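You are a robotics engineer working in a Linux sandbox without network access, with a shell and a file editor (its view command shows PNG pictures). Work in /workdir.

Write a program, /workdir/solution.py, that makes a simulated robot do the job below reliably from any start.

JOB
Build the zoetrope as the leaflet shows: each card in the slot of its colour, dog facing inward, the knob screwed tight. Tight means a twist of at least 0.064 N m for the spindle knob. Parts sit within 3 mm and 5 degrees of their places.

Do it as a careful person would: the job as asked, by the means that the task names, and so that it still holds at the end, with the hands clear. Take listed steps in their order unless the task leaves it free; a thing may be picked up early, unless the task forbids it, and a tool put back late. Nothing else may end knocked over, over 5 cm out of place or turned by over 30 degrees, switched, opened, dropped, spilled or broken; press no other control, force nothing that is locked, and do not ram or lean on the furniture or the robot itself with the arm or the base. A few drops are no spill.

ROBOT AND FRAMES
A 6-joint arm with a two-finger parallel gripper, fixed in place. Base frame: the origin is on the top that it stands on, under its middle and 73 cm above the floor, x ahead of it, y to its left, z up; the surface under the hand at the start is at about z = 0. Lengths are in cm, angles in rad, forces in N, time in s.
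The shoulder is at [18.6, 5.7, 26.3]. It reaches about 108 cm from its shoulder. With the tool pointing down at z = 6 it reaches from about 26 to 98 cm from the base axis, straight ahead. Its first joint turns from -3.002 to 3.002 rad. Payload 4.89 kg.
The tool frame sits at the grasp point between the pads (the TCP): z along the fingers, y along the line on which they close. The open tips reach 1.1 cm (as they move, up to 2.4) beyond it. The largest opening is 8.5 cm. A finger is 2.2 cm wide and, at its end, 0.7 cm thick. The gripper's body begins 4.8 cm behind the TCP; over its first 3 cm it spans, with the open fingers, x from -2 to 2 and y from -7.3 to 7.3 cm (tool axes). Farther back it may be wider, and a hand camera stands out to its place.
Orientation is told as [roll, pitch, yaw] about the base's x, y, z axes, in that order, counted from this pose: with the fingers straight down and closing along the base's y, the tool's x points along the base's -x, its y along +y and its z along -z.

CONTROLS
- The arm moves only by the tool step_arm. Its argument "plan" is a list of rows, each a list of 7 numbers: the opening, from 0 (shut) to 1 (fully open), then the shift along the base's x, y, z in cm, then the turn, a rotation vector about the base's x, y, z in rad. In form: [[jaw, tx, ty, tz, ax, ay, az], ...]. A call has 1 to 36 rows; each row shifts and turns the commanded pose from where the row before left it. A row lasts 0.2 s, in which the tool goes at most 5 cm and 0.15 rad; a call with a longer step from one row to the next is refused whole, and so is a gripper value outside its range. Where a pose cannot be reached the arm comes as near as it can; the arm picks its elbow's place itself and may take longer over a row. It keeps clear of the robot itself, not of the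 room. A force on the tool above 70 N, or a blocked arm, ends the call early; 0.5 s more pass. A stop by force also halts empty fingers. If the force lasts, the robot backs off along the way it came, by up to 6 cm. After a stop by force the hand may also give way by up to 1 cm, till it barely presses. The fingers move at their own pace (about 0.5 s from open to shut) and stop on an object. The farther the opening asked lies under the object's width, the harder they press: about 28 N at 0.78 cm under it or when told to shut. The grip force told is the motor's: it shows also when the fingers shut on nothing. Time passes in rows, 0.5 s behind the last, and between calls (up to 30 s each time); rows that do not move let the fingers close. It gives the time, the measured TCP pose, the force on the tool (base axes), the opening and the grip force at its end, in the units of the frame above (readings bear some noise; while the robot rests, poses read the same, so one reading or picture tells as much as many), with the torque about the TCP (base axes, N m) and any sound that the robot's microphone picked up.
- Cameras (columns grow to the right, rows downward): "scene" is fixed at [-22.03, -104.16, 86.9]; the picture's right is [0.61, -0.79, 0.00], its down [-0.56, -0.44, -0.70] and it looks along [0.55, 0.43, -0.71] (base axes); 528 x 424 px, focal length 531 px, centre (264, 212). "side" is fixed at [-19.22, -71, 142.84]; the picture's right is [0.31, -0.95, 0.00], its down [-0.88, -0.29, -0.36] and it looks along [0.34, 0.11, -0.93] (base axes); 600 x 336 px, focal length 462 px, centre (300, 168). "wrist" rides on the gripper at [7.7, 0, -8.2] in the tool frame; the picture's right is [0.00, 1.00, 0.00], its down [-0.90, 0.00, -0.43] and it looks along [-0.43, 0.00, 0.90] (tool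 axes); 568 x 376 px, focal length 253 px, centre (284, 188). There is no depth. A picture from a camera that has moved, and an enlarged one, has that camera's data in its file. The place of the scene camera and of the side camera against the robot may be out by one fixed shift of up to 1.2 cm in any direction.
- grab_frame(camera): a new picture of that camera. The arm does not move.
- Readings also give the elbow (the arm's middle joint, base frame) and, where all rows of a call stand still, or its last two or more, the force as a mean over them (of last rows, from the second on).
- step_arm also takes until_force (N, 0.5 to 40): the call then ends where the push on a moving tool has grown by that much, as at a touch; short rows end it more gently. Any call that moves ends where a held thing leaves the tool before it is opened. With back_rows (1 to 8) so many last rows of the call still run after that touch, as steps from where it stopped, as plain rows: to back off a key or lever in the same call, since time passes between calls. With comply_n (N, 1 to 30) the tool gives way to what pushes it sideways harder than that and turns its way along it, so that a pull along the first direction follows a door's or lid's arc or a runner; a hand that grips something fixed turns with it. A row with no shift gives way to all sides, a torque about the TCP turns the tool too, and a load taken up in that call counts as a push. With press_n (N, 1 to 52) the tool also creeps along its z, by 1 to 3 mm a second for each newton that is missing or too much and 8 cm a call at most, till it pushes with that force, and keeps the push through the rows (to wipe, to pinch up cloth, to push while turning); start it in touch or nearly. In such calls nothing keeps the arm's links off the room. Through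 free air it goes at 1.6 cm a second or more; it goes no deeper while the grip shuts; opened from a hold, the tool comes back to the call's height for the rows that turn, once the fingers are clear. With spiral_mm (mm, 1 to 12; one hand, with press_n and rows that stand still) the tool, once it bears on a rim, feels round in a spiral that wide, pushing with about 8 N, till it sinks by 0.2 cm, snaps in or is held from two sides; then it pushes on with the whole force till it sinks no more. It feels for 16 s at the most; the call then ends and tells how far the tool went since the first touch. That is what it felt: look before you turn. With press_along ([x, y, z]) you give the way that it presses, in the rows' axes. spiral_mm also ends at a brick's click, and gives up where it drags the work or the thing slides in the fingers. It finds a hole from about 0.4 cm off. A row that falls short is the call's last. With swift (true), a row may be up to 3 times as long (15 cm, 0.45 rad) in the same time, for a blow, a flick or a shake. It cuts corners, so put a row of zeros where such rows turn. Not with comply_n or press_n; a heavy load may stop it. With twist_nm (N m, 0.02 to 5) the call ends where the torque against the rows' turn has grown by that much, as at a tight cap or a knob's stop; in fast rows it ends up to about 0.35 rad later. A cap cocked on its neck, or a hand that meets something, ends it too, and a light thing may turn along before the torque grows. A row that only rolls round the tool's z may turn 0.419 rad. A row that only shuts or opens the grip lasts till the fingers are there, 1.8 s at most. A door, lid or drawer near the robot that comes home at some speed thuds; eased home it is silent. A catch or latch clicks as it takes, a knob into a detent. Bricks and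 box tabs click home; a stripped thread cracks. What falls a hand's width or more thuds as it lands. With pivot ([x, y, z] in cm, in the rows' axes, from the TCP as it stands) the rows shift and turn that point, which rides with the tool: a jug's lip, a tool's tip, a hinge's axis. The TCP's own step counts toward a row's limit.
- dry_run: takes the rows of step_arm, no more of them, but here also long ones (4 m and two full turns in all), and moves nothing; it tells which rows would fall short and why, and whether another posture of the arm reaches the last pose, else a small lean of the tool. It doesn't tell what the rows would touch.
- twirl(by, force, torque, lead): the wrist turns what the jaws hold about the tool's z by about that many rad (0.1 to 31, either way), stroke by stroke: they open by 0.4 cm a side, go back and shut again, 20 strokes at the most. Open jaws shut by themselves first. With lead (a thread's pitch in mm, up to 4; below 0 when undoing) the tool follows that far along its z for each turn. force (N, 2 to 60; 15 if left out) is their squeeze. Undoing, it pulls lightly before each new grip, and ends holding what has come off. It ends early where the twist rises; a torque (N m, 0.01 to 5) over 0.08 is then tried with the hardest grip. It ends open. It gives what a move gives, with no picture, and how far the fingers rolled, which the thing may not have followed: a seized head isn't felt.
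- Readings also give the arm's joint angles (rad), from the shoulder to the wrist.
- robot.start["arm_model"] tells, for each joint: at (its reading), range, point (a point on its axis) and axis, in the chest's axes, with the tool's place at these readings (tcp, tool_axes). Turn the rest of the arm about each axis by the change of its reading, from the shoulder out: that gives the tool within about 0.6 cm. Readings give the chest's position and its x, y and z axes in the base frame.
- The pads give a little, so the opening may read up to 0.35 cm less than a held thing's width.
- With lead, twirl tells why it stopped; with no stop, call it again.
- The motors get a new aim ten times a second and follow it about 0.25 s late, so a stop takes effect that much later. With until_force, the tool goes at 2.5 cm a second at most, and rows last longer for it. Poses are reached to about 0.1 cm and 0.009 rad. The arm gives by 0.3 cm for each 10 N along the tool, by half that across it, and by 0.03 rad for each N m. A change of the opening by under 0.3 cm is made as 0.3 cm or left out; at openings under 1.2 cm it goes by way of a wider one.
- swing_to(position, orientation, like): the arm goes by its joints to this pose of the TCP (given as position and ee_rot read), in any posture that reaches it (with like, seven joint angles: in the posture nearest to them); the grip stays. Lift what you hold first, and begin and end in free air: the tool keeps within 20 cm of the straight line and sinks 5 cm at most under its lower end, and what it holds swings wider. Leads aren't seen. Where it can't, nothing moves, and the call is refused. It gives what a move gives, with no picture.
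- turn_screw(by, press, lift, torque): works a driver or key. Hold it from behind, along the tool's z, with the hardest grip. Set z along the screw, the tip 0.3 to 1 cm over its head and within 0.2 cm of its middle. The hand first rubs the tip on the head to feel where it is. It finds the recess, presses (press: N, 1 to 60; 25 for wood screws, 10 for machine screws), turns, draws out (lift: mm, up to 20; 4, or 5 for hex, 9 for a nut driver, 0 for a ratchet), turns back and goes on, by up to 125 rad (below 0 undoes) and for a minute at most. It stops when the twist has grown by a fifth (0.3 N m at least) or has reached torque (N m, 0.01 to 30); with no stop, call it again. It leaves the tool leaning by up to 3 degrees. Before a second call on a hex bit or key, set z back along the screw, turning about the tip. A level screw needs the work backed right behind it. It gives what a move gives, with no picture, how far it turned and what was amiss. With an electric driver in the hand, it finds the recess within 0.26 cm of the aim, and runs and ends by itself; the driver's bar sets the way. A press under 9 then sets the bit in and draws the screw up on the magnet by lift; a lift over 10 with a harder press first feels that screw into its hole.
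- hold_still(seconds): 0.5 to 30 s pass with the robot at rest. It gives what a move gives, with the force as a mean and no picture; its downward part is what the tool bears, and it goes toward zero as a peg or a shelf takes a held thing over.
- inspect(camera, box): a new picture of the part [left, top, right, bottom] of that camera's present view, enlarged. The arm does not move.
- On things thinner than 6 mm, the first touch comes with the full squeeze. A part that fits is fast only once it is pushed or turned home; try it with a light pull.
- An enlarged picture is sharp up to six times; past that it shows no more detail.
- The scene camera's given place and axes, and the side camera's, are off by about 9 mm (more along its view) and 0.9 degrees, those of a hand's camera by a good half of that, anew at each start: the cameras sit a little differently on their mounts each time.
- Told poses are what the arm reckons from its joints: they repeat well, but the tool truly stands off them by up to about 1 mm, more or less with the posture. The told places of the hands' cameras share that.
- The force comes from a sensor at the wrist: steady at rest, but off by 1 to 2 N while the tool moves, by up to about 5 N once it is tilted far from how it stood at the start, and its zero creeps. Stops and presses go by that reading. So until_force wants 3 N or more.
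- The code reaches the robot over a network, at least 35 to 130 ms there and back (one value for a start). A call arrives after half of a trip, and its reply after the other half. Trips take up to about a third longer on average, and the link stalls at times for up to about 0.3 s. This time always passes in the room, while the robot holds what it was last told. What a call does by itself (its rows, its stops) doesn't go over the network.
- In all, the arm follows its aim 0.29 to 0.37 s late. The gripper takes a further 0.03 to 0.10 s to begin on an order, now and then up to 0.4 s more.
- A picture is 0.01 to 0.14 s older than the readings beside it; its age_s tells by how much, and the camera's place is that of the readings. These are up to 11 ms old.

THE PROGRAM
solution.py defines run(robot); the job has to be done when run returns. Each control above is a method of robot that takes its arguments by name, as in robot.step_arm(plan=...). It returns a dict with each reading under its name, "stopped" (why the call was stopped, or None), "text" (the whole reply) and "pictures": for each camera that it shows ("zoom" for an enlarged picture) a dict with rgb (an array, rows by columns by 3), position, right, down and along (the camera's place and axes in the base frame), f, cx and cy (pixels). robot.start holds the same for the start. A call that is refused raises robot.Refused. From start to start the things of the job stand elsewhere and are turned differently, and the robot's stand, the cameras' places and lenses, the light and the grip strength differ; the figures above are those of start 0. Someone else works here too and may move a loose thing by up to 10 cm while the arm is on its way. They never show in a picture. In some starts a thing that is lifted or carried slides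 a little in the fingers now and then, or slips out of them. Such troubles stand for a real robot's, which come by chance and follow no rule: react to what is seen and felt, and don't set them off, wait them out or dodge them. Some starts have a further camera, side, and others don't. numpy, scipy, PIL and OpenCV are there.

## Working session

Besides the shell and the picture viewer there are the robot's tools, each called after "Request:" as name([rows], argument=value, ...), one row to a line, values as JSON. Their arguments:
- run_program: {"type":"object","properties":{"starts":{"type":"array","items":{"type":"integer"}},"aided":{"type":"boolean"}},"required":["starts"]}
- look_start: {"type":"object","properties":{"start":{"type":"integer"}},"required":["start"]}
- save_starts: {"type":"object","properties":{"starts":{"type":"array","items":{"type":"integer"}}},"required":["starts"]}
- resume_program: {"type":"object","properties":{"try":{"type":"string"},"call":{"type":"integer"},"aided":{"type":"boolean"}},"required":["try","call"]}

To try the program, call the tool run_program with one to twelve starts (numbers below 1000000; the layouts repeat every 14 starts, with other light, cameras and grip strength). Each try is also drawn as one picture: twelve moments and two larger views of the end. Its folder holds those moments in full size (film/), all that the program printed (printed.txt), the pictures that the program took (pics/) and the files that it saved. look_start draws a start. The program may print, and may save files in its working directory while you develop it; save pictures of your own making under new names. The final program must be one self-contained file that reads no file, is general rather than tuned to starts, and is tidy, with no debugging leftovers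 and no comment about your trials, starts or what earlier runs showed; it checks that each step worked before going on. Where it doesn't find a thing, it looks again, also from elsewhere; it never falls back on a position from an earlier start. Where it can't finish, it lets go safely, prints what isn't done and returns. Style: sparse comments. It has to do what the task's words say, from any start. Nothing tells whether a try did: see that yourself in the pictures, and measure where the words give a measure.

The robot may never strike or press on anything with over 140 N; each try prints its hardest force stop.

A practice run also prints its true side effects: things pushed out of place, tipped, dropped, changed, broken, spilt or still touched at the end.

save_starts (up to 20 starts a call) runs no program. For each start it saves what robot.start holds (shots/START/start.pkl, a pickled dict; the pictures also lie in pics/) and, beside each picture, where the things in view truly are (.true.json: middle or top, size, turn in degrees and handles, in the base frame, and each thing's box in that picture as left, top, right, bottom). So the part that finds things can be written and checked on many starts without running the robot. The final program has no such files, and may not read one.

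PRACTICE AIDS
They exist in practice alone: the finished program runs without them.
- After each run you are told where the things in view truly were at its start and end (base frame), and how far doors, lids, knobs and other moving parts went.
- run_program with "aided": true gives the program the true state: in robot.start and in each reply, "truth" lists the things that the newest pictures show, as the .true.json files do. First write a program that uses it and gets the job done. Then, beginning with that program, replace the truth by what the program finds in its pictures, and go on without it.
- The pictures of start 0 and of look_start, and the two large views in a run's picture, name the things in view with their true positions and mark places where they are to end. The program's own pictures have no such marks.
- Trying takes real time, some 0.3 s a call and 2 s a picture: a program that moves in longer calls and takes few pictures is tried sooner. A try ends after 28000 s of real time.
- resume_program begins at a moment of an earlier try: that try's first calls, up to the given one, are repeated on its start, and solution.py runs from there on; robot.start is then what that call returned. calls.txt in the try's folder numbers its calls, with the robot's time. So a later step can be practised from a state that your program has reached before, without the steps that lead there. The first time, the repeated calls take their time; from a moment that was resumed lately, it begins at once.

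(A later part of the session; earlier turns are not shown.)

```bash
cd /workdir; cat pv.py | head -12; ls runs/061_start134/pics | grep png | head -70 | tr '\n' ' '; grep -il "leant\|hardest" runs/061_*/printed.txt
```

```text
# pv.py run out cols n1 n2 ... : montage of the program's own pictures
import sys,glob,cv2,numpy as np
run,out,cols=sys.argv[1:4]; cols=int(cols); ims=[]
for n in sys.argv[4:]:
    f=glob.glob(f'runs/{run}/pics/{int(n):03d}_*.png')[0]
    im=cv2.resize(np.clip(cv2.imread(f)*1.25,0,255).astype(np.uint8),(480,318)); cv2.putText(im,n,(4,16),0,0.6,(255,255,255),2); ims.append(im)
while len(ims)%cols: ims.append(0*ims[0])
cv2.imwrite(out,np.vstack([np.hstack(ims[i:i+cols]) for i in range(0,len(ims),cols)]))
000_scene.png 000_side.png 000_wrist.png 010_wrist.png 013_zoom.png 018_zoom.png 024_zoom.png 028_zoom.png 032_zoom.png 035_zoom.png 040_zoom.png 045_zoom.png 048_zoom.png 053_zoom.png 059_zoom.png 063_wrist.png 067_wrist.png 070_wrist.png 074_wrist.png 075_scene.png 076_side.png 080_wrist.png 085_zoom.png 090_wrist.png 095_wrist.png 096_zoom.png 1000_zoom.png 1003_wrist.png 1007_zoom.png 1011_zoom.png 101_wrist.png 1029_zoom.png 102_zoom.png 1030_zoom.png 1045_zoom.png 1046_zoom.png 1049_wrist.png 1053_zoom.png 1057_zoom.png 106_wrist.png 1075_zoom.png 1076_zoom.png 107_zoom.png 1094_zoom.png 1095_zoom.png 1098_wrist.png 1102_zoom.png 1106_zoom.png 1119_zoom.png 1120_zoom.png 1137_zoom.png 1138_zoom.png 1141_wrist.png 1144_wrist.png 1148_zoom.png 1152_zoom.png 1164_zoom.png 1165_zoom.png 1183_zoom.png 1184_zoom.png 1187_wrist.png 1190_wrist.png 1194_zoom.png 1198_zoom.png 119_zoom.png 1213_zoom.png 1214_zoom.png 1232_zoom.png 1233_zoom.png 1236_wrist.png 
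```

View /workdir/runs/061_start134/film.png

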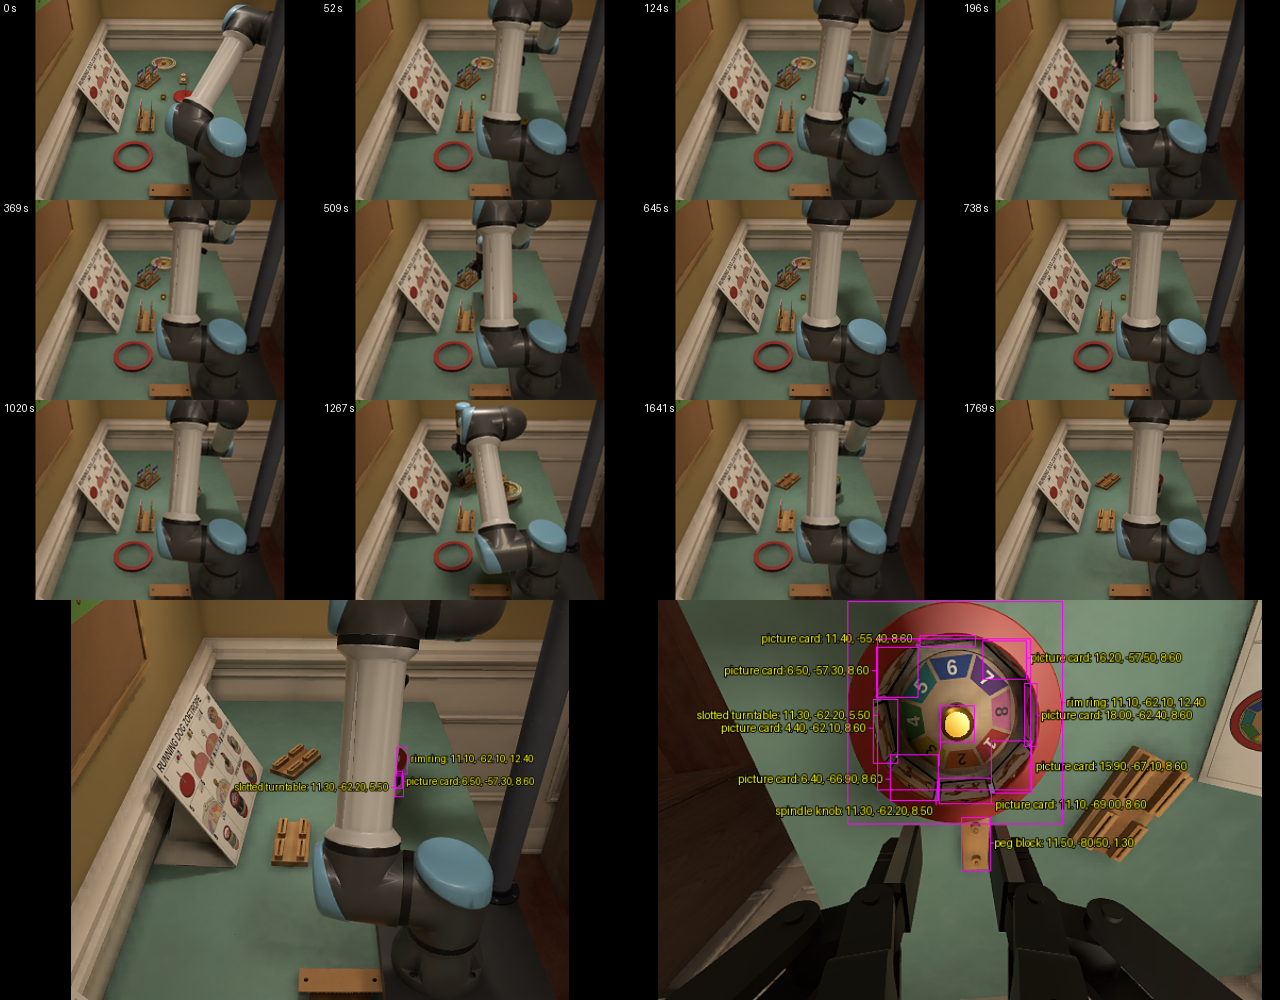

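```bash
cd /workdir; ls runs/061_start134/pics | grep png | sed 's/.png//' | sort -n | awk -F_ '$1>=80 && $1<=260{printf "%s ", $0}'; python pv.py 061_start134 /tmp/a.png 4 80 85 90 96 102 107 119 $(ls runs/061_start134/pics | grep png | sed 's/_.*//' | sort -n | awk '$1>119' | head -5 | tr '\n' ' ')
```

```text
080_wrist 085_zoom 090_wrist 095_wrist 096_zoom 101_wrist 102_zoom 106_wrist 107_zoom 119_zoom 136_zoom 137_zoom 160_zoom 161_zoom 163_zoom 164_zoom 168_wrist 171_wrist 174_wrist 178_wrist 179_scene 180_side 183_wrist 187_wrist 188_zoom 191_wrist 192_zoom 195_wrist 196_zoom 201_zoom 205_wrist 208_wrist 212_wrist 215_wrist 216_scene 217_side 220_wrist 223_wrist 224_zoom 228_wrist 229_zoom 232_wrist 233_zoom 237_zoom 242_wrist 245_wrist 249_wrist 252_wrist 253_scene 254_side 257_wrist 260_wrist 
```

View /tmp/a.png

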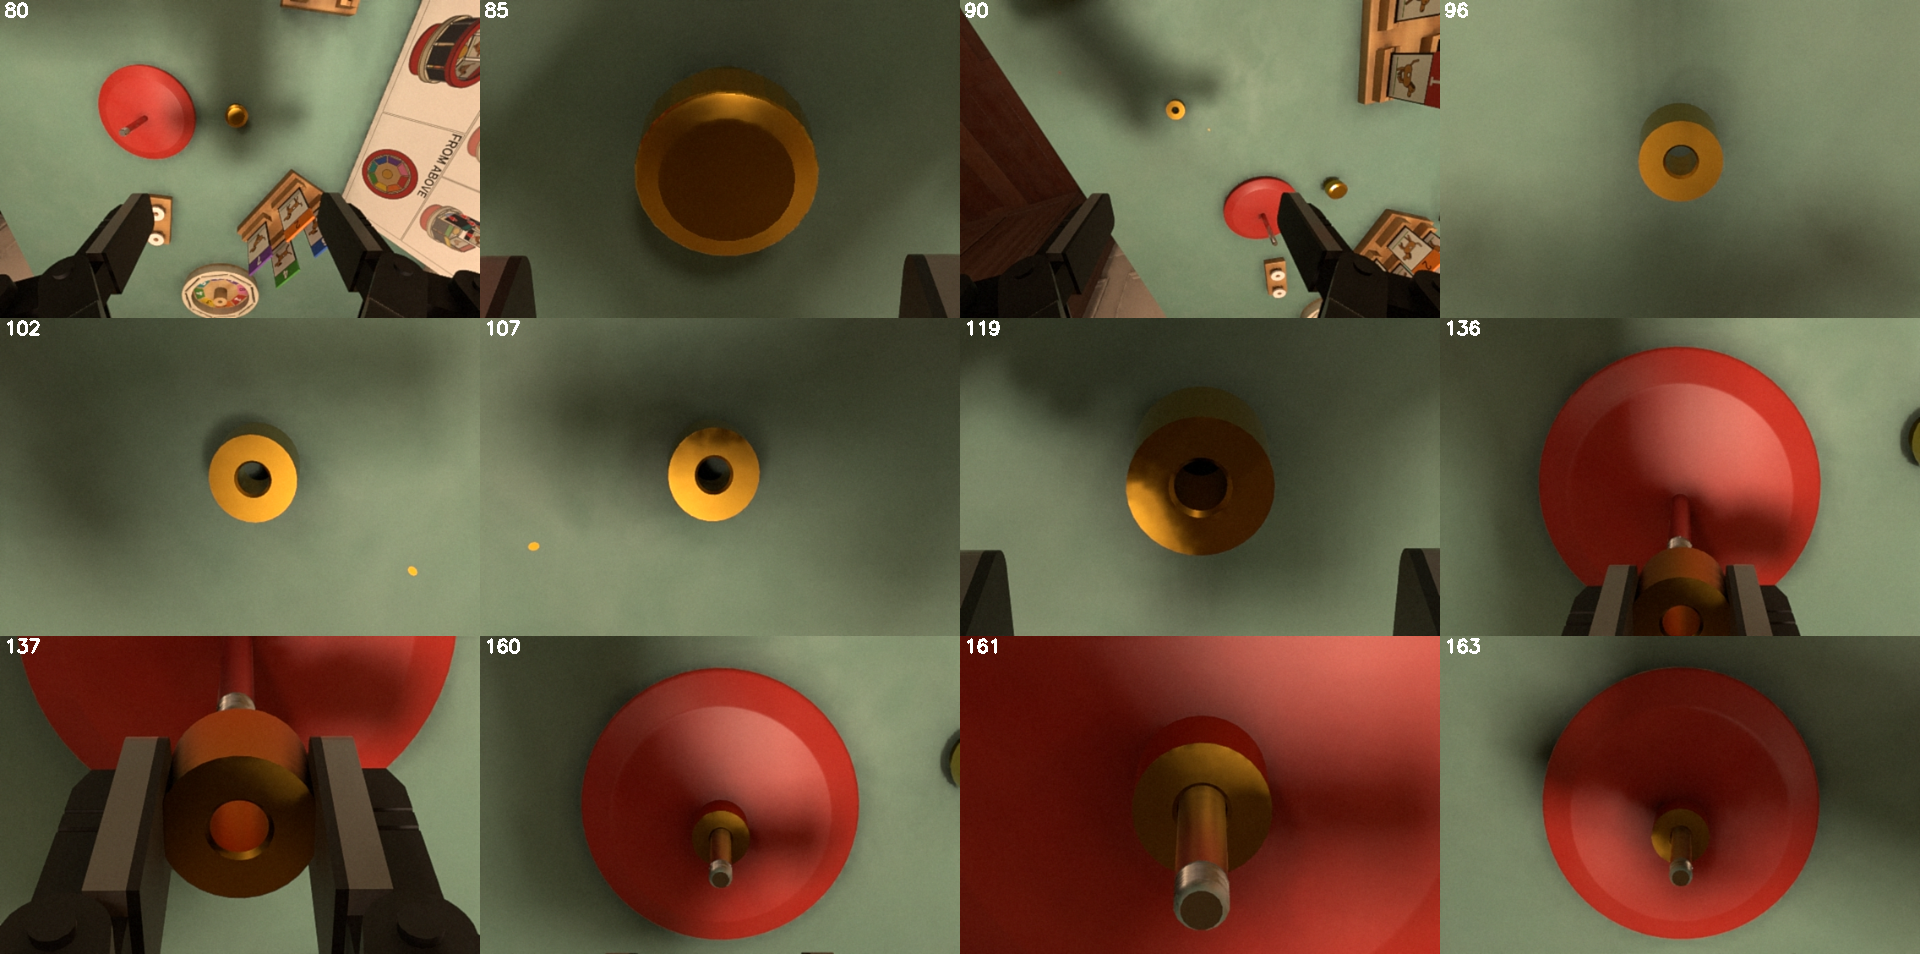

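```bash
cd /workdir; for k in "collar_shape 2" "washer_shape 3.8" "washer_shape 6.9"; do set -- $k; echo $k; grep -hE "fit $1 \[.* $2\.?[0-9]* *\] q" runs/0[3-6]*/dev.txt | sed 's/.*q=//' | sort -n | awk '{a[NR]=$1} END{print a[1],a[2],a[3],a[4],a[6],a[10],a[int(NR/2)],NR}'; done; grep -h "threaded .* False" runs/0[3-4]*/dev.txt | awk '{print $4}' | sort | uniq -c; sed -n 1,130p src/c_fit.py; cat logload.py
```

```text
collar_shape 2
0.00 0.08 0.56 0.57 0.60 0.67 0.74 41
washer_shape 3.8
0.10 0.10 0.15 0.15 0.16 0.17 0.26 99
washer_shape 6.9
0.29 0.30 0.30 0.30 0.32 0.39 0.77 53
      3 turntable
     40 washer


def fall(strips, kind):
    """How strongly the colour changes from a part to its outside along strips across its edge."""
    def drop(level):
        return (level[:, :-4] + level[:, 1:-3] - level[:, 3:-1] - level[:, 4:]) / 2

    r, g, b = np.moveaxis(strips, -1, 0)
    total = r + g + b + 20
    if kind == "red":
        return drop((r - g) / total)
    if kind == "brass":
        return drop((0.65 * r + 0.35 * g - b) / total)
    if kind == "white":
        return drop(0.25 * np.log(b + 12))
    if kind == "any":
        return 0.25 * np.linalg.norm(drop(np.log(strips + 25)), axis=-1)
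    half = strips.shape[1] // 2
    inner, outer = np.median(strips[:, :half], (0, 1)), np.median(strips[:, half:], (0, 1))
    return drop(strips @ (inner - outer)) * 2 / (norm(inner - outer) * (inner + outer).sum() + 1e-6)


def circle(radius, z, kind, inward=False, count=72):
    a = np.arange(count) * 2 * PI / count
    out = np.stack([np.cos(a), np.sin(a), 0 * a], 1)
    return out * radius + UP * z, np.cross(UP, out), -out if inward else out, kind


def segment(a, b, outward, kind, count=10):
    points = np.linspace(a, b, count)
    return points, np.tile(np.subtract(b, a) / norm(np.subtract(b, a)), (count, 1)), np.tile(outward, (count, 1)), kind


def silhouette(profile, eye, kind, inward=False, count=72):
    """The rim of a turned part as seen from `eye`; the profile lists (radius, height)."""
    out, along, _, _ = circle(1.0, 0.0, kind, count=count)
    profile = np.array(profile, float)
    rings = out[:, None] * profile[:, :1] + UP * profile[:, 1:]
    normal = np.cross(along[:, None], rings - eye)
    normal /= np.linalg.norm(normal, axis=-1, keepdims=True)
    normal *= np.sign(np.sum(normal * out[:, None], -1, keepdims=True)) * (-1 if inward else 1)
    overhang = np.einsum("aik,aijk->aij", normal, rings[:, None] - rings[:, :, None]).max(-1)
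    pick = np.arange(count), overhang.argmin(1)
    return rings[pick], along, normal[pick], kind


def trace(view, pose, outline, reach):
    """Looks for each edge of an outline within `reach`; gives points, pixels found, normals and the number sought."""
    found, sought = [(np.zeros((0, 3)), np.zeros((0, 2)), np.zeros((0, 2)))], 0
    for points, along, outward, kind in outline:
        world = pose.world(points)
        pixels = view.project(world)
        keep = view.shows(pixels, 3)
        if not keep.any():
            continue
        points, world, pixels = points[keep], world[keep], pixels[keep]
        tangent = view.project(world + 0.01 * along[keep] @ pose.axes.T) - pixels
        tangent /= np.linalg.norm(tangent, axis=1, keepdims=True) + 1e-12
        normal = tangent[:, ::-1] * [1, -1]
        outside = view.project(world + 0.01 * outward[keep] @ pose.axes.T) - pixels
        normal *= np.sign(np.sum(normal * outside, 1))[:, None]
        span = max(reach * view.scale(world.mean(0)), 2.5)
        steps = np.arange(-math.ceil(span) - 3, math.ceil(span) + 4)
        strip = view.sample(pixels[:, None, None] + steps[:, None, None] * normal[:, None, None]
                            + np.arange(-2, 3)[:, None] * tangent[:, None, None]).mean(2)
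        change = fall(strip, kind)
        steps = steps[2:-2]
        best = (change * (1 - 0.4 * (steps / steps[-1]) ** 2))[:, 1:-1].argmax(1) + 1
        before, peak, after = (change[np.arange(len(best)), best + k] for k in (-1, 0, 1))
        offset = steps[best] + np.clip((before - after) / np.minimum(2 * (before + after - 2 * peak), -1e-9), -1, 1)
        good = (peak > 0.03) & (np.abs(offset) < steps[-1] - 0.5)
        found.append((points[good], (pixels + offset[:, None] * normal)[good], normal[good]))
        sought += len(pixels)
    return (*(np.concatenate(part) for part in zip(*found)), sought)


def solve(misfit, start, spread, tolerance):
    """Robust Gauss-Newton; `spread` is each unknown's prior deviation from zero, 0 to hold it."""
    x, spread = np.array(start, float), np.array(spread, float)
    free = np.flatnonzero(spread)
    for _ in range(6):
        r = misfit(x) / tolerance
        jacobian = np.stack([(misfit(x + 1e-4 * np.eye(len(x))[i]) / tolerance - r) / 1e-4 for i in free], 1)
        weighted = jacobian.T / (1 + r ** 2) ** 1.5
        x[free] -= np.linalg.solve(weighted @ jacobian + np.diag(spread[free] ** -2.0),
                                   weighted @ r + x[free] * spread[free] ** -2.0)
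    return x


def edge_misfit(view, pose, marks):
    points, pixels, normals, _ = marks
    return np.sum((view.project(pose.world(points)) - pixels) * normals, 1) / view.scale(pose.at)


def fit(views, shape, guess, spread, reaches):
    """Fits a shape's edges in pictures; gives its pose and the share of the edges that agree."""
    x, pose = np.zeros(6), guess
    for reach in reaches:
        marks = [trace(v, pose, shape(pose.local(v.eye.at)), reach) for v in views]
        if sum(len(m[0]) for m in marks) < 8:
            return guess, 0.0

        def misfit(d):
            moved = guess.nudged(d)
            return np.concatenate([edge_misfit(v, moved, m) for v, m in zip(views, marks)])

        x = solve(misfit, x, spread, max(reach / 3, 0.02))
        pose = guess.nudged(x)
    limit = max(0.04, 1.2 / views[0].scale(pose.at))
    return pose, float(np.sum(np.abs(misfit(x)) < limit)) / sum(m[3] for m in marks)


def likeliest(view, shape, poses, handicaps=0.0):
    """Of many poses, the one whose outline runs best along edges of the picture."""
    middle = poses[len(poses) // 2]
    outline = shape(middle.local(view.eye.at))
    points, along = (np.concatenate([edge[k] for edge in outline]) for k in (0, 1))
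    blur = max(1.0, 0.035 * view.scale(middle.at))
    shades = cv2.GaussianBlur(np.log(view.smooth + 25), (0, 0), blur)
    slopes = [cv2.Sobel(shades, cv2.CV_32F, *d) * blur / 8 for d in ((1, 0), (0, 1))]
    at, axes = np.array([p.at for p in poses]), np.array([p.axes for p in poses])
    pixels, ahead = (view.project(np.einsum("pij,nj->pni", axes, q) + at[:, None])
                     for q in (points, points + 0.01 * along))
    tangent = (ahead - pixels) / (np.linalg.norm(ahead - pixels, axis=-1, keepdims=True) + 1e-12)
    du, dv = (cv2.remap(s, pixels.astype(np.float32), None, cv2.INTER_LINEAR) for s in slopes)
    across = np.linalg.norm(du * tangent[..., 1:] - dv * tangent[..., :1], axis=-1)
    astray = np.linalg.norm(du * tangent[..., :1] + dv * tangent[..., 1:], axis=-1)
    strength = np.maximum(across - 2 * astray, 0)
    score = np.where(view.shows(pixels), strength / (strength + 0.06), 0.15).mean(1)
    return poses[int((score - handicaps).argmax())]
import pickle,sys,os,json,glob
for f in ('a_base','b_arm','c_fit','d_parts','e_spot'): exec(open(f'/workdir/src/{f}.py').read())
from mont import mont
np.set_printoptions(precision=3,suppress=True,linewidth=150)
def load(path):
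    out=[]
    for tag,p,t,k in pickle.load(open(path,'rb')):
        v=View(p); v.tool=Pose(*t) if t else None; v.tag=tag; v.k=k; out.append(v)
        if t and 'w' in k:
            for body in finger_bodies(k['w']): v.block(v.tool.world(body))
    return out
def draw(v,pose,outline,im=None,col=(255,255,0),gain=1.5):
    im=np.clip(v.rgb[...,::-1]*gain,0,255).astype(np.uint8).copy() if im is None else im
    for o in outline:
        for p in v.project(pose.world(o[0])): cv2.circle(im,tuple((np.clip(p,-999,9999)*16).round().astype(int).tolist()),14,col,-1,cv2.LINE_AA,4)
    return im
```

```bash
cd /workdir && cmp solution.py final_v3.py && echo same && wc -l solution.py src/*.py && grep -n "def threaded" -A48 src/f_build.py
```

```text
same
  1912 solution.py
   150 src/a_base.py
   193 src/b_arm.py
   130 src/c_fit.py
   128 src/d_parts.py
   448 src/e_spot.py
   873 src/f_build.py
    12 src/x_brass.py
    69 src/x_data.py
    22 src/x_drop.py
    31 src/x_drop2.py
    32 src/x_drop3.py
    45 src/x_geo.py
   106 src/x_phys.py
    31 src/x_probe.py
    21 src/x_t.py
    25 src/x_tight.py
    83 src/z_dev.py
  4311 total
611:    def threaded(self, part, seat):
612-        """Whether a part is seen to be on the spindle."""
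613-        for roll in (0.0, 2.0):
614-            self.view_stand(lambda: self.arm.pose(self.foot.at, 17.0, roll))
615-            pose = self.measure(part, self.wheel if part is TURNTABLE and self.wheel else raised(self.foot, seat))
616-            if pose and norm(pose.at[:2] - self.foot.at[:2]) < 0.25:
617-                self.wheel = pose if part is TURNTABLE else self.wheel
618-                return True
619-        return False
620-
621-    def fit_knob(self):
622-        arm = self.arm
623-        if self.knob_on and self.threaded(KNOB, KNOB_SEAT + 0.4):
624-            grip = grip_pose(KNOB, vec(self.foot.at, KNOB_SEAT), arm.mid_yaw(self.foot.at) + 2.6)
625-            arm.opening = KNOB.width + 1.3
626-            self.travel(raised(grip, 3.5))
627-            arm.trim(raised(grip, 3.5))
628-            if not arm.sink(grip.at[2], 0.3, 5.0):
629-                raise Trouble("the fingers met something on the way to the knob")
630-            arm.jaws(0.0)
631-            self.part, self.held = KNOB, arm.tool.inverse() * raised(self.foot, KNOB_SEAT)
632-        else:
633-            self.turned = 0.0
634-            self.pick(KNOB)
635-            self.over_spindle(self.plan_placing(SPINDLE_TOP, liked=2.6))
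636-            if self.lower(SPINDLE_TOP - 0.8, 0.08, 5.0):
637-                raise Trouble("the knob missed the spindle")
638-        self.knob_on, self.origin = True, None
639-        self.screw()
640-
641-    def stroke(self, angle, step, **options):
642-        """Turns the hand clockwise about the spindle; gives how far it got."""
643-        arm, before = self.arm, yaw_and_lean(self.arm.tool.axes)[0]
644-        rows = max(1, min(36, int(angle / step)))
645-        arm.follow([swung(arm.aim, self.foot.at, -step * k) for k in range(1, rows + 1)], **options)
646-        return (before - yaw_and_lean(arm.tool.axes)[0] + 0.3) % (2 * PI) - 0.3
647-
648-    def screw(self):
649-        arm, limit = self.arm, self.turned + 70
650-        while self.turned < limit:
651-            room = arm.roll(arm.tool.at, yaw_and_lean(arm.tool.axes)[0]) + 2.5
652-            if room > 0.5:
653-                self.turned += self.stroke(room, 0.14, press_n=3.0, press_along=[0.0, 0.0, -1.0], twist_nm=0.08)
654-                self.check_hold()
655-                if arm.reply["stopped"] and self.tighten():
656-                    break
657-                continue
658-            self.part = None
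659-            arm.jaws(KNOB.width + 1.3)
```

```bash
cd /workdir && grep -n "def measure" -A40 src/f_build.py; sed -n 1,120p src/d_parts.py
```

```text
285:    def measure(self, part, rough):
286-        """The exact pose of a round part under the hand, or None if it is not there."""
287-        view = self.look(rough.world(part.hull(1.0)))
288-        if part is TURNTABLE:
289-            match, rough = dial(view, rough)
290-            guesses = [rough.nudged([x, y, 0, 0, 0, a]) for x, y, a in grid((0.4, 0.1), (0.4, 0.1), (0.08, 0.02))]
291-            rough = likeliest(view, part.shape, guesses)
292-            pose, quality = fit([view], part.shape, rough, (1, 1, 0.03, 0, 0, 0.1), (0.2, 0.1, 0.06))
293-            return pose if match > 0.7 and quality > 0.5 else None
294-        results = {}
295-        for kind in (COLLAR, KNOB) if part in (COLLAR, KNOB) else (part,):
296-            guesses = [rough.nudged([x, y, 0, 0, 0, 0]) for x, y in grid((1.04, 0.08), (1.04, 0.08))]
297-            guess = likeliest(view, kind.shape, guesses)
298-            results[kind] = fit([view], kind.shape, guess, FLAT, (0.3, 0.15, 0.1))
299-        kind = max(results, key=lambda k: results[k][1])
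300-        pose, quality = results[kind]
301-        if kind is not part and quality > 0.55:
302-            self.bench.rule_out(part, pose)
303-        return pose if kind is part and quality > 0.55 else None
304-
305:    def measure_stand(self):
306-        """Measures the foot, or the turntable on it, under the hand; tells whether it is there."""
307-        if self.wheel:
308-            pose = self.measure(TURNTABLE, self.wheel)
309-        else:
310-            view = self.look(self.foot.world(drum(7.5, 0, 1)))
311-            pose, quality = fit([view], foot_shape, self.foot, FLAT, (0.8, 0.4, 0.2, 0.1))
312-            pose = pose if quality > 0.6 else None
313-        if pose:
314-            self.foot, self.wheel = standing(pose.at), self.wheel and pose
315-        return pose is not None
316-
317-    def view_stand(self, pose_for):
318-        """Takes the hand to `pose_for()` and measures the stand from there, finding it anew if it has moved."""
319-        for _ in range(3):
320-            self.travel(pose_for())
321-            if self.measure_stand():
322-                return
323-            if not self.refind_foot():
324-                break
325-        raise Trouble("the foot is not to be made out")
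326-
327-    # Taking and holding
328-
329-    def leanings(self, spots, leans=LEANS):
330-        """For each lean, those (point, yaw) at which it helps the arm, with the lean's sign."""
331-        helps = [heading(yaw) @ self.arm.strain(point) for point, yaw in spots]
332-        for lean in leans:
333-            yield [(*spot, math.copysign(lean, way)) for spot, way in zip(spots, helps) if not lean or abs(way) > 0.85]
334-
335-    def plan_grip(self, part, pose, leans=LEANS):
336-        """The grip on a round part that is in reach and keeps the hand clearest."""
337-        arm, hand = self.arm, hand_points(part.width + 2.2)
338-        obstacles = self.obstacles(pose.at, part.radius + (2.7 if pose.at[2] > 2 else 1.2))
339-        spots = [(pose.at, yaw) for yaw in arm.mid_yaw(pose.at) + ROLLS]
340-        if part is RING:
341-            spots = [(pose.at + vec(7.15 * heading(a), 0), a + side)
342-                     for a in np.arange(24) * PI / 12 for side in (PI / 2, -PI / 2)]
343-        for choices in self.leanings(spots, leans):
344-            options = []
345-            for point, yaw, lean in choices:
--
440:    def measure_hold(self, knocked=False):
441-        """Measures how the held part sits in the fingers."""
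442-        self.check_hold()
443-        part, pose = self.part, self.arm.tool * self.held
444-        view = self.arm.look(np.vstack([raised(pose, dz).world(part.hull(0.6)) for dz in (0.0, part.tips - part.tall)]))
445-        held = fit_held_card(view, part, self.held, knocked) if part in CARDS else fit_hold(view, part, self.held)
446-        if not held:
447-            raise Trouble(f"the {part.name} is not to be made out in the fingers")
448-        self.held = held
449-
450-    def holding(self, pose):
451-        """The tool's pose that puts the held part at `pose`."""
452-        return pose * self.held.inverse()
453-
454-    def underside(self):
455-        return float((self.arm.tool * self.held).at[2])
456-
457-    def lower(self, z, step, force):
458-        """Lowers the held part's underside to a height; tells whether nothing was met."""
459-        free = self.arm.sink(self.arm.tool.at[2] + z - self.underside(), step, force)
460-        self.check_hold()
461-        return free
462-
463-    def release(self):
464-        arm, self.part = self.arm, None
465-        arm.jaws(arm.width + 1.3)
466-        arm.rise(arm.tool.at[2] + 2.5, 1.0)
467-        arm.rise(self.clear(arm.tool).at[2])
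468-
469-    def recover(self):
470-        """Puts back what the hand holds and takes the hand up."""
471-        arm, part = self.arm, self.origin and self.part
472-        try:
473-            arm.jaws(arm.opening)
474-            if part and self.holds():
475-                self.travel(self.holding(raised(self.origin, 2.0)))
476-                arm.trim(self.holding(raised(self.origin, 2.0)))
477-                self.lower(self.origin.at[2] - 0.3, 0.1, 5.0)
478-        except Trouble as trouble:
479-            print(f"  while putting back: {trouble}")
480-        if part:
--
683:    def measure_card(self, card, rough):
684-        """The exact pose of a card, from a picture of either face, or None if it is not there."""
685-        arm, views = self.arm, []
686-        yaw = rough.yaw + (PI if abs(arm.roll(rough.at, rough.yaw)) > PI / 2 else 0)
687-        spots = [rough.at + vec(2.2 * heading(yaw) + 3.3 * side * heading(yaw + PI / 2), 12.0 - card.tips)
688-                 for side in (1, -1)]
689-        for choices in self.leanings([(rough.at, yaw)]):
690-            planned = self.choose([(0, [grip_pose(card, spot, yaw, lean) for spot in spots]) for _, _, lean in choices])
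691-            if planned:
692-                break
693-        else:
694-            raise Trouble(f"the {card.name} is out of reach")
695-        arm.opening = 2.4
696-        for tool in planned:
697-            self.travel(tool)
698-            views.append(arm.look(rough.world(box((-4, 4), (-1.5, 1.5), (2, CARD_TALL)))))
699-        pose = fit_card(card, views, rough)
700-        if not pose:
701-            return None
702-        light = {}
703-        for view in views:
704-            side = np.sign(pose.local(view.eye.at)[1])
705-            face = pose.world(box(np.linspace(-2, 2, 7), (side * CARD_THICK / 2,), np.linspace(2.5, 5.8, 7)))
706-            light[side] = np.percentile(view.sample(view.project(face))[:, 1], 70)
707-        if len(light) < 2 or max(light.values()) < 1.5 * min(light.values()):
708-            return None
709-        pose = pose if light[1] > light[-1] else pose.nudged([0, 0, 0, 0, 0, PI])
710-        return Pose(pose.at, turn(UP * pose.yaw) @ turn([0.0, -math.asin(pose.axes[2, 0]), 0.0]))
711-
712-    def find_card(self, k):
713-        """The exact pose of a card, which is first stood up if it has fallen; or None."""
714-        card = CARDS[k]
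715-        pose = self.measure_card(card, self.wheel * slot(k)) if card in self.brought else None
716-        if not pose and not self.stray:
717-            rough = self.locate(card)
718-            pose = self.measure_card(card, rough)
719-            self.stray = None if pose else rough
720-        if not pose:
721-            self.stray = self.stand_up(card, self.stray)
722-            pose = self.stray and self.measure_card(card, self.stray)
723-        return pose


SPINDLE_TOP = 8.2
TIGHT = 0.064
SLOT_RADIUS, SLOT_FLOOR, SLOT_TOP = 6.79, 0.6, 2.0
CARD_HALF, CARD_THICK, CARD_TALL, CARD_BAND = 2.5, 0.3, 7.8, 1.65
CARD_TOP = box(np.linspace(-CARD_HALF, CARD_HALF, 6), (0.0,), (CARD_TALL,))


def foot_shape(eye):
    return [silhouette([(6.29, 0.15), (6.36, 1.1)], eye, "red")]


def collar_shape(eye):
    return [silhouette(PROFILES[COLLAR], eye, "brass")]


def knob_shape(eye):
    return [silhouette(PROFILES[KNOB], eye, "brass")]


def near_collar_shape(eye):
    return collar_shape(eye) + [circle(1.195, 1.8, "any", count=36), circle(0.513, 1.8, "any", count=28)]


def near_knob_shape(eye):
    return knob_shape(eye) + [circle(1.09, 2.39, "any", count=40)]


def washer_shape(eye, kind="white"):
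    return [silhouette([(1.3, 0.0), (1.3, 0.3)], eye, kind),
            silhouette([(0.432, 0.06), (0.432, 0.27)], eye, kind, True, 24)]


def shaded_washer_shape(eye):
    return washer_shape(eye, "any")


def ring_shape(eye):
    return [silhouette([(8.09, 0.0), (8.09, 1.3)], eye, "red"),
            silhouette([(6.31, 0.72), (6.26, 1.24)], eye, "red", True)]


def sector(k):
    return standing((0, 0), 0.62, -k * PI / 4)


def sector_shape(eye):
    edges, slope = [], math.tan(PI / 8)
    for k in range(8):
        s = sector(k)
        edges.append(segment(s.world([3.6, -1.1, 0]), s.world([3.6, 1.1, 0]), -s.axes[:, 0], "step", 8))
        for side in (1, -1):
            ends = [s.world([x, side * (x * slope - 0.2), 0]) for x in (3.8, 4.9)]
            edges.append(segment(*ends, side * s.axes[:, 1], "step", 5))
    return edges


def slot(k):
    """Where card k stands on the turntable; a card's y axis leaves its picture side."""
    return standing(SLOT_RADIUS * heading(-k * PI / 4), SLOT_FLOOR, PI / 2 - k * PI / 4)


def card_outline(low, high, eye, kind):
    """The edges that bound a card between two heights, as seen from `eye`."""
    edges, bounds = [], np.array([(-CARD_HALF, -CARD_THICK / 2, low), (CARD_HALF, CARD_THICK / 2, high)])
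    for i in range(3):
        j, k = (i + 1) % 3, (i + 2) % 3
        for a in (0, 1):
            for b in (0, 1):
                corner, out = bounds[0].copy(), np.zeros(3)
                corner[j], corner[k], out[j], out[k] = bounds[a, j], bounds[b, k], 2 * a - 1, 2 * b - 1
                facing = (eye - corner) * out
                if facing[j] * facing[k] < 0:
                    way = np.eye(3)[i] * (bounds[1, i] - bounds[0, i])
                    normal = np.cross(way, corner - eye)
                    normal *= np.sign(normal @ out) / norm(normal)
                    inset = min(0.3, 0.12 / norm(way))
                    count = int(np.clip(norm(way) * 3, 3, 14))
                    edges.append(segment(corner + inset * way, corner + (1 - inset) * way, normal, kind, count))
    return edges


def band_shape(eye):
    return card_outline(CARD_TALL - CARD_BAND, CARD_TALL, eye, "step")


def card_shape(eye):
    return band_shape(eye) + card_outline(0.0, CARD_TALL - CARD_BAND, eye, "any")


def held_card_shape(eye):
    """Of a card seen edge on: the near lower corner, the start of the band and the far upper corner."""
    near = math.copysign(CARD_HALF, eye[0])
    return [segment([x, -0.06, z], [x, 0.06, z], UP, "any", 5)
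            for x, z in ((near, 0.0), (near, CARD_TALL - CARD_BAND), (-near, CARD_TALL))]


def carried(shape, pose):
    """A shape in the axes in which `pose` places it."""
    return lambda eye: [(pose.world(points), along @ pose.axes.T, out @ pose.axes.T, kind)
                        for points, along, out, kind in shape(pose.local(eye))]


class Part:
    """`width` is what the jaws span, `tips` where the fingertips go above the underside."""

    def __init__(self, name, shape, held_shape, radius, tall, width, tips, rest=0.0):
        self.name, self.shape, self.held_shape = name, shape, held_shape
        self.radius, self.tall, self.width, self.tips, self.rest = radius, tall, width, tips, rest

    def hull(self, margin=0.0):
        if self.shape is band_shape:
            sides = [(-half - margin, half + margin) for half in (CARD_HALF, CARD_THICK / 2)]
            return box(*sides, (-margin, CARD_TALL + margin))
        return drum(self.radius + margin, -margin, self.tall + margin)


COLOUR_NAMES = ("red", "orange", "yellow", "green", "teal", "blue", "purple", "pink")
COLLAR = Part("collar", collar_shape, near_collar_shape, 1.2, 1.8, 2.4, 0.3)
```

```bash
cd /workdir && cat src/c_fit.py | sed -n 1,130p; cat logload.py; ls -d */ | head -30; ls -d runs/* 2>/dev/null | tail -5
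```

```text
def fall(strips, kind):
    """How strongly the colour changes from a part to its outside along strips across its edge."""
    def drop(level):
        return (level[:, :-4] + level[:, 1:-3] - level[:, 3:-1] - level[:, 4:]) / 2

    r, g, b = np.moveaxis(strips, -1, 0)
    total = r + g + b + 20
    if kind == "red":
        return drop((r - g) / total)
    if kind == "brass":
        return drop((0.65 * r + 0.35 * g - b) / total)
    if kind == "white":
        return drop(0.25 * np.log(b + 12))
    if kind == "any":
        return 0.25 * np.linalg.norm(drop(np.log(strips + 25)), axis=-1)
    half = strips.shape[1] // 2
    inner, outer = np.median(strips[:, :half], (0, 1)), np.median(strips[:, half:], (0, 1))
    return drop(strips @ (inner - outer)) * 2 / (norm(inner - outer) * (inner + outer).sum() + 1e-6)


def circle(radius, z, kind, inward=False, count=72):
    a = np.arange(count) * 2 * PI / count
    out = np.stack([np.cos(a), np.sin(a), 0 * a], 1)
    return out * radius + UP * z, np.cross(UP, out), -out if inward else out, kind


def segment(a, b, outward, kind, count=10):
    points = np.linspace(a, b, count)
    return points, np.tile(np.subtract(b, a) / norm(np.subtract(b, a)), (count, 1)), np.tile(outward, (count, 1)), kind


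def silhouette(profile, eye, kind, inward=False, count=72):
    """The rim of a turned part as seen from `eye`; the profile lists (radius, height)."""
    out, along, _, _ = circle(1.0, 0.0, kind, count=count)
    profile = np.array(profile, float)
    rings = out[:, None] * profile[:, :1] + UP * profile[:, 1:]
    normal = np.cross(along[:, None], rings - eye)
    normal /= np.linalg.norm(normal, axis=-1, keepdims=True)
    normal *= np.sign(np.sum(normal * out[:, None], -1, keepdims=True)) * (-1 if inward else 1)
    overhang = np.einsum("aik,aijk->aij", normal, rings[:, None] - rings[:, :, None]).max(-1)
    pick = np.arange(count), overhang.argmin(1)
    return rings[pick], along, normal[pick], kind


def trace(view, pose, outline, reach):
    """Looks for each edge of an outline within `reach`; gives points, pixels found, normals and the number sought."""
    found, sought = [(np.zeros((0, 3)), np.zeros((0, 2)), np.zeros((0, 2)))], 0
    for points, along, outward, kind in outline:
        world = pose.world(points)
        pixels = view.project(world)
        keep = view.shows(pixels, 3)
        if not keep.any():
            continue
        points, world, pixels = points[keep], world[keep], pixels[keep]
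        tangent = view.project(world + 0.01 * along[keep] @ pose.axes.T) - pixels
        tangent /= np.linalg.norm(tangent, axis=1, keepdims=True) + 1e-12
        normal = tangent[:, ::-1] * [1, -1]
        outside = view.project(world + 0.01 * outward[keep] @ pose.axes.T) - pixels
        normal *= np.sign(np.sum(normal * outside, 1))[:, None]
        span = max(reach * view.scale(world.mean(0)), 2.5)
        steps = np.arange(-math.ceil(span) - 3, math.ceil(span) + 4)
        strip = view.sample(pixels[:, None, None] + steps[:, None, None] * normal[:, None, None]
                            + np.arange(-2, 3)[:, None] * tangent[:, None, None]).mean(2)
        change = fall(strip, kind)
        steps = steps[2:-2]
        best = (change * (1 - 0.4 * (steps / steps[-1]) ** 2))[:, 1:-1].argmax(1) + 1
        before, peak, after = (change[np.arange(len(best)), best + k] for k in (-1, 0, 1))
        offset = steps[best] + np.clip((before - after) / np.minimum(2 * (before + after - 2 * peak), -1e-9), -1, 1)
        good = (peak > 0.03) & (np.abs(offset) < steps[-1] - 0.5)
        found.append((points[good], (pixels + offset[:, None] * normal)[good], normal[good]))
        sought += len(pixels)
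    return (*(np.concatenate(part) for part in zip(*found)), sought)


def solve(misfit, start, spread, tolerance):
    """Robust Gauss-Newton; `spread` is each unknown's prior deviation from zero, 0 to hold it."""
    x, spread = np.array(start, float), np.array(spread, float)
    free = np.flatnonzero(spread)
    for _ in range(6):
        r = misfit(x) / tolerance
        jacobian = np.stack([(misfit(x + 1e-4 * np.eye(len(x))[i]) / tolerance - r) / 1e-4 for i in free], 1)
        weighted = jacobian.T / (1 + r ** 2) ** 1.5
        x[free] -= np.linalg.solve(weighted @ jacobian + np.diag(spread[free] ** -2.0),
                                   weighted @ r + x[free] * spread[free] ** -2.0)
    return x


def edge_misfit(view, pose, marks):
    points, pixels, normals, _ = marks
    return np.sum((view.project(pose.world(points)) - pixels) * normals, 1) / view.scale(pose.at)


def fit(views, shape, guess, spread, reaches):
    """Fits a shape's edges in pictures; gives its pose and the share of the edges that agree."""
    x, pose = np.zeros(6), guess
    for reach in reaches:
        marks = [trace(v, pose, shape(pose.local(v.eye.at)), reach) for v in views]
        if sum(len(m[0]) for m in marks) < 8:
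            return guess, 0.0

        def misfit(d):
            moved = guess.nudged(d)
            return np.concatenate([edge_misfit(v, moved, m) for v, m in zip(views, marks)])

        x = solve(misfit, x, spread, max(reach / 3, 0.02))
        pose = guess.nudged(x)
    limit = max(0.04, 1.2 / views[0].scale(pose.at))
    return pose, float(np.sum(np.abs(misfit(x)) < limit)) / sum(m[3] for m in marks)


def likeliest(view, shape, poses, handicaps=0.0):
    """Of many poses, the one whose outline runs best along edges of the picture."""
    middle = poses[len(poses) // 2]
    outline = shape(middle.local(view.eye.at))
    points, along = (np.concatenate([edge[k] for edge in outline]) for k in (0, 1))
    blur = max(1.0, 0.035 * view.scale(middle.at))
    shades = cv2.GaussianBlur(np.log(view.smooth + 25), (0, 0), blur)
    slopes = [cv2.Sobel(shades, cv2.CV_32F, *d) * blur / 8 for d in ((1, 0), (0, 1))]
    at, axes = np.array([p.at for p in poses]), np.array([p.axes for p in poses])
    pixels, ahead = (view.project(np.einsum("pij,nj->pni", axes, q) + at[:, None])
                     for q in (points, points + 0.01 * along))
    tangent = (ahead - pixels) / (np.linalg.norm(ahead - pixels, axis=-1, keepdims=True) + 1e-12)
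    du, dv = (cv2.remap(s, pixels.astype(np.float32), None, cv2.INTER_LINEAR) for s in slopes)
    across = np.linalg.norm(du * tangent[..., 1:] - dv * tangent[..., :1], axis=-1)
    astray = np.linalg.norm(du * tangent[..., :1] + dv * tangent[..., 1:], axis=-1)
    strength = np.maximum(across - 2 * astray, 0)
    score = np.where(view.shows(pixels), strength / (strength + 0.06), 0.15).mean(1)
    return poses[int((score - handicaps).argmax())]
import pickle,sys,os,json,glob
for f in ('a_base','b_arm','c_fit','d_parts','e_spot'): exec(open(f'/workdir/src/{f}.py').read())
from mont import mont
np.set_printoptions(precision=3,suppress=True,linewidth=150)
def load(path):
    out=[]
    for tag,p,t,k in pickle.load(open(path,'rb')):
        v=View(p); v.tool=Pose(*t) if t else None; v.tag=tag; v.k=k; out.append(v)
        if t and 'w' in k:
            for body in finger_bodies(k['w']): v.block(v.tool.world(body))
    return out
def draw(v,pose,outline,im=None,col=(255,255,0),gain=1.5):
    im=np.clip(v.rgb[...,::-1]*gain,0,255).astype(np.uint8).copy() if im is None else im
    for o in outline:
        for p in v.project(pose.world(o[0])): cv2.circle(im,tuple((np.clip(p,-999,9999)*16).round().astype(int).tolist()),14,col,-1,cv2.LINE_AA,4)
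    return im
pics/
runs/
shots/
src/
start0/
runs/061_start131
runs/061_start132
runs/061_start133
runs/061_start134
runs/061_start135
```

```bash
cd /workdir && sed -n 560,611p src/f_build.py; sed -n 815,873p src/f_build.py; cat pv.py
```

```text
            chosen = self.choose(options)
            if chosen:
                return chosen[0] * grip.inverse()
        raise Trouble(f"there is no room to set the {part.name} down")

    # The spindle

    def plan_placing(self, z, rolls=ROLLS[1:-1], liked=0.0):
        """The yaw of the held part over the spindle that is in reach and keeps the hand clearest."""
        arm, hand = self.arm, hand_points(self.part.width + 1.3)
        obstacles = self.obstacles(self.foot.at, 8.5)
        plain = self.holding(standing(self.foot.at, z))
        options = []
        for roll in rolls:
            tool = swung(plain, self.foot.at, roll - arm.roll(self.foot.at, yaw_and_lean(plain.axes)[0]))
            options.append((0.2 * abs(roll - liked) - clearance(tool, hand, obstacles), [tool]))
        chosen = self.choose(options)
        if not chosen:
            raise Trouble("the foot is out of reach")
        return (chosen[0] * self.held).yaw

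    def over_spindle(self, yaw, aside=(0.0, 0.0)):
        """Brings the held part just above the spindle's tip."""
        def tool(z):
            return self.holding(standing(self.foot.at[:2] + aside, z, yaw))

        if self.part is TURNTABLE:
            self.travel(tool(SPINDLE_TOP + 1.5))
        else:
            self.view_stand(lambda: tool(SPINDLE_TOP + 2.0))
        self.measure_hold()
        self.arm.trim(tool(SPINDLE_TOP + 1.2))
        self.arm.trim(tool(SPINDLE_TOP + 0.4))

    def thread(self, part, seat):
        """Slides a part down the spindle."""
        self.pick(part)
        yaw = self.plan_placing(seat, liked=-2.5 if part is TURNTABLE else 0.0)
        for aside in PROBES[:4 if part is TURNTABLE else None]:
            self.over_spindle(yaw, aside)
            landed = (self.lower(SPINDLE_TOP - 0.8, 0.1, 8.0) and self.lower(seat + 0.5, 0.4, 10.0)
                      and not self.lower(seat - 1.0, 0.08, 5.0))
            if landed and abs(self.underside() - seat) < (0.6 if part is WASHER else 0.35):
                break
            print(f"  the {part.name} stopped {self.underside() - seat:.1f} cm above its seat")
        else:
            raise Trouble(f"the {part.name} does not go on")
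        if part is TURNTABLE:
            self.wheel = standing(self.foot.at, seat, (self.arm.tool * self.held).yaw)
        self.release()

    def threaded(self, part, seat):
    def set_ring(self):
        arm = self.arm
        self.view_wheel()
        self.pick(RING)
        self.measure_hold()
        yaw = self.plan_placing(RING_SEAT)
        self.travel(self.holding(standing(self.foot.at, self.top + 1.5, yaw)))
        self.measure_hold()
        arm.trim(self.holding(standing(self.foot.at, self.top + 0.6, yaw)))
        self.lower(RING_SEAT - 0.3, 0.08, 4.0)
        print("ring at", self.underside())  # dev
        self.top = RING_SEAT + RING.tall + 0.8
        self.release()

    def ring_sits(self):
        self.view_wheel(z=24.0)
        seat = raised(self.foot, RING_SEAT)
        view = self.look(seat.world(RING.hull(1.0)))
        pose, quality = fit([view], ring_shape, seat, (1, 1, 0.5, 0.05, 0.05, 0), (0.8, 0.4, 0.2, 0.1))
        print("   ring check", np.round(pose.at - seat.at, 2), np.round(np.degrees(pose.axes[:2, 2]), 1), quality)  # dev
        return quality > 0.5 and norm(pose.at - seat.at) < 0.35

    def attempt(self, name, step, check, *arguments):
        """Tries a step until it is seen to be done; tells whether it is."""
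        self.stray, self.tried = None, []
        for _ in range(8):
            try:
                try:
                    step(*arguments)
                except self.faults as trouble:
                    print(f"Trouble with {name}: {trouble}")
                    self.recover()
                if check(*arguments):
                    return True
            except self.faults as trouble:
                print(f"Trouble with {name}: {trouble}")
        return False

    def build(self):
        steps = [("the foot", self.prepare, lambda: self.bench is not None),
                 ("the collar", self.thread, self.threaded, COLLAR, FOOT_TOP),
                 ("the first washer", self.thread, self.threaded, WASHER, COLLAR_TOP),
                 ("the turntable", self.thread, self.threaded, TURNTABLE, TURNTABLE_SEAT),
                 ("the second washer", self.thread, self.threaded, WASHER, HUB_TOP),
                 ("the knob", self.fit_knob, lambda: self.tight),
                 *[(f"the {card.name}", self.set_card, self.card_stands, k) for k, card in enumerate(CARDS)],
                 ("the ring", self.set_ring, self.ring_sits)]
        for done, step in enumerate(steps):
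            if not self.attempt(*step):
                print("Not done:", ", ".join(name for name, *_ in steps[done:]))
                break
        else:
            print("The zoetrope is built.")
        with contextlib.suppress(*self.faults):
            self.arm.rise(LOOK_HEIGHT + 4)


def run(robot):
    Builder(robot).build()
# pv.py run out cols n1 n2 ... : montage of the program's own pictures
import sys,glob,cv2,numpy as np
run,out,cols=sys.argv[1:4]; cols=int(cols); ims=[]
for n in sys.argv[4:]:
    f=glob.glob(f'runs/{run}/pics/{int(n):03d}_*.png')[0]
    im=cv2.resize(np.clip(cv2.imread(f)*1.25,0,255).astype(np.uint8),(480,318)); cv2.putText(im,n,(4,16),0,0.6,(255,255,255),2); ims.append(im)
while len(ims)%cols: ims.append(0*ims[0])
cv2.imwrite(out,np.vstack([np.hstack(ims[i:i+cols]) for i in range(0,len(ims),cols)]))
```

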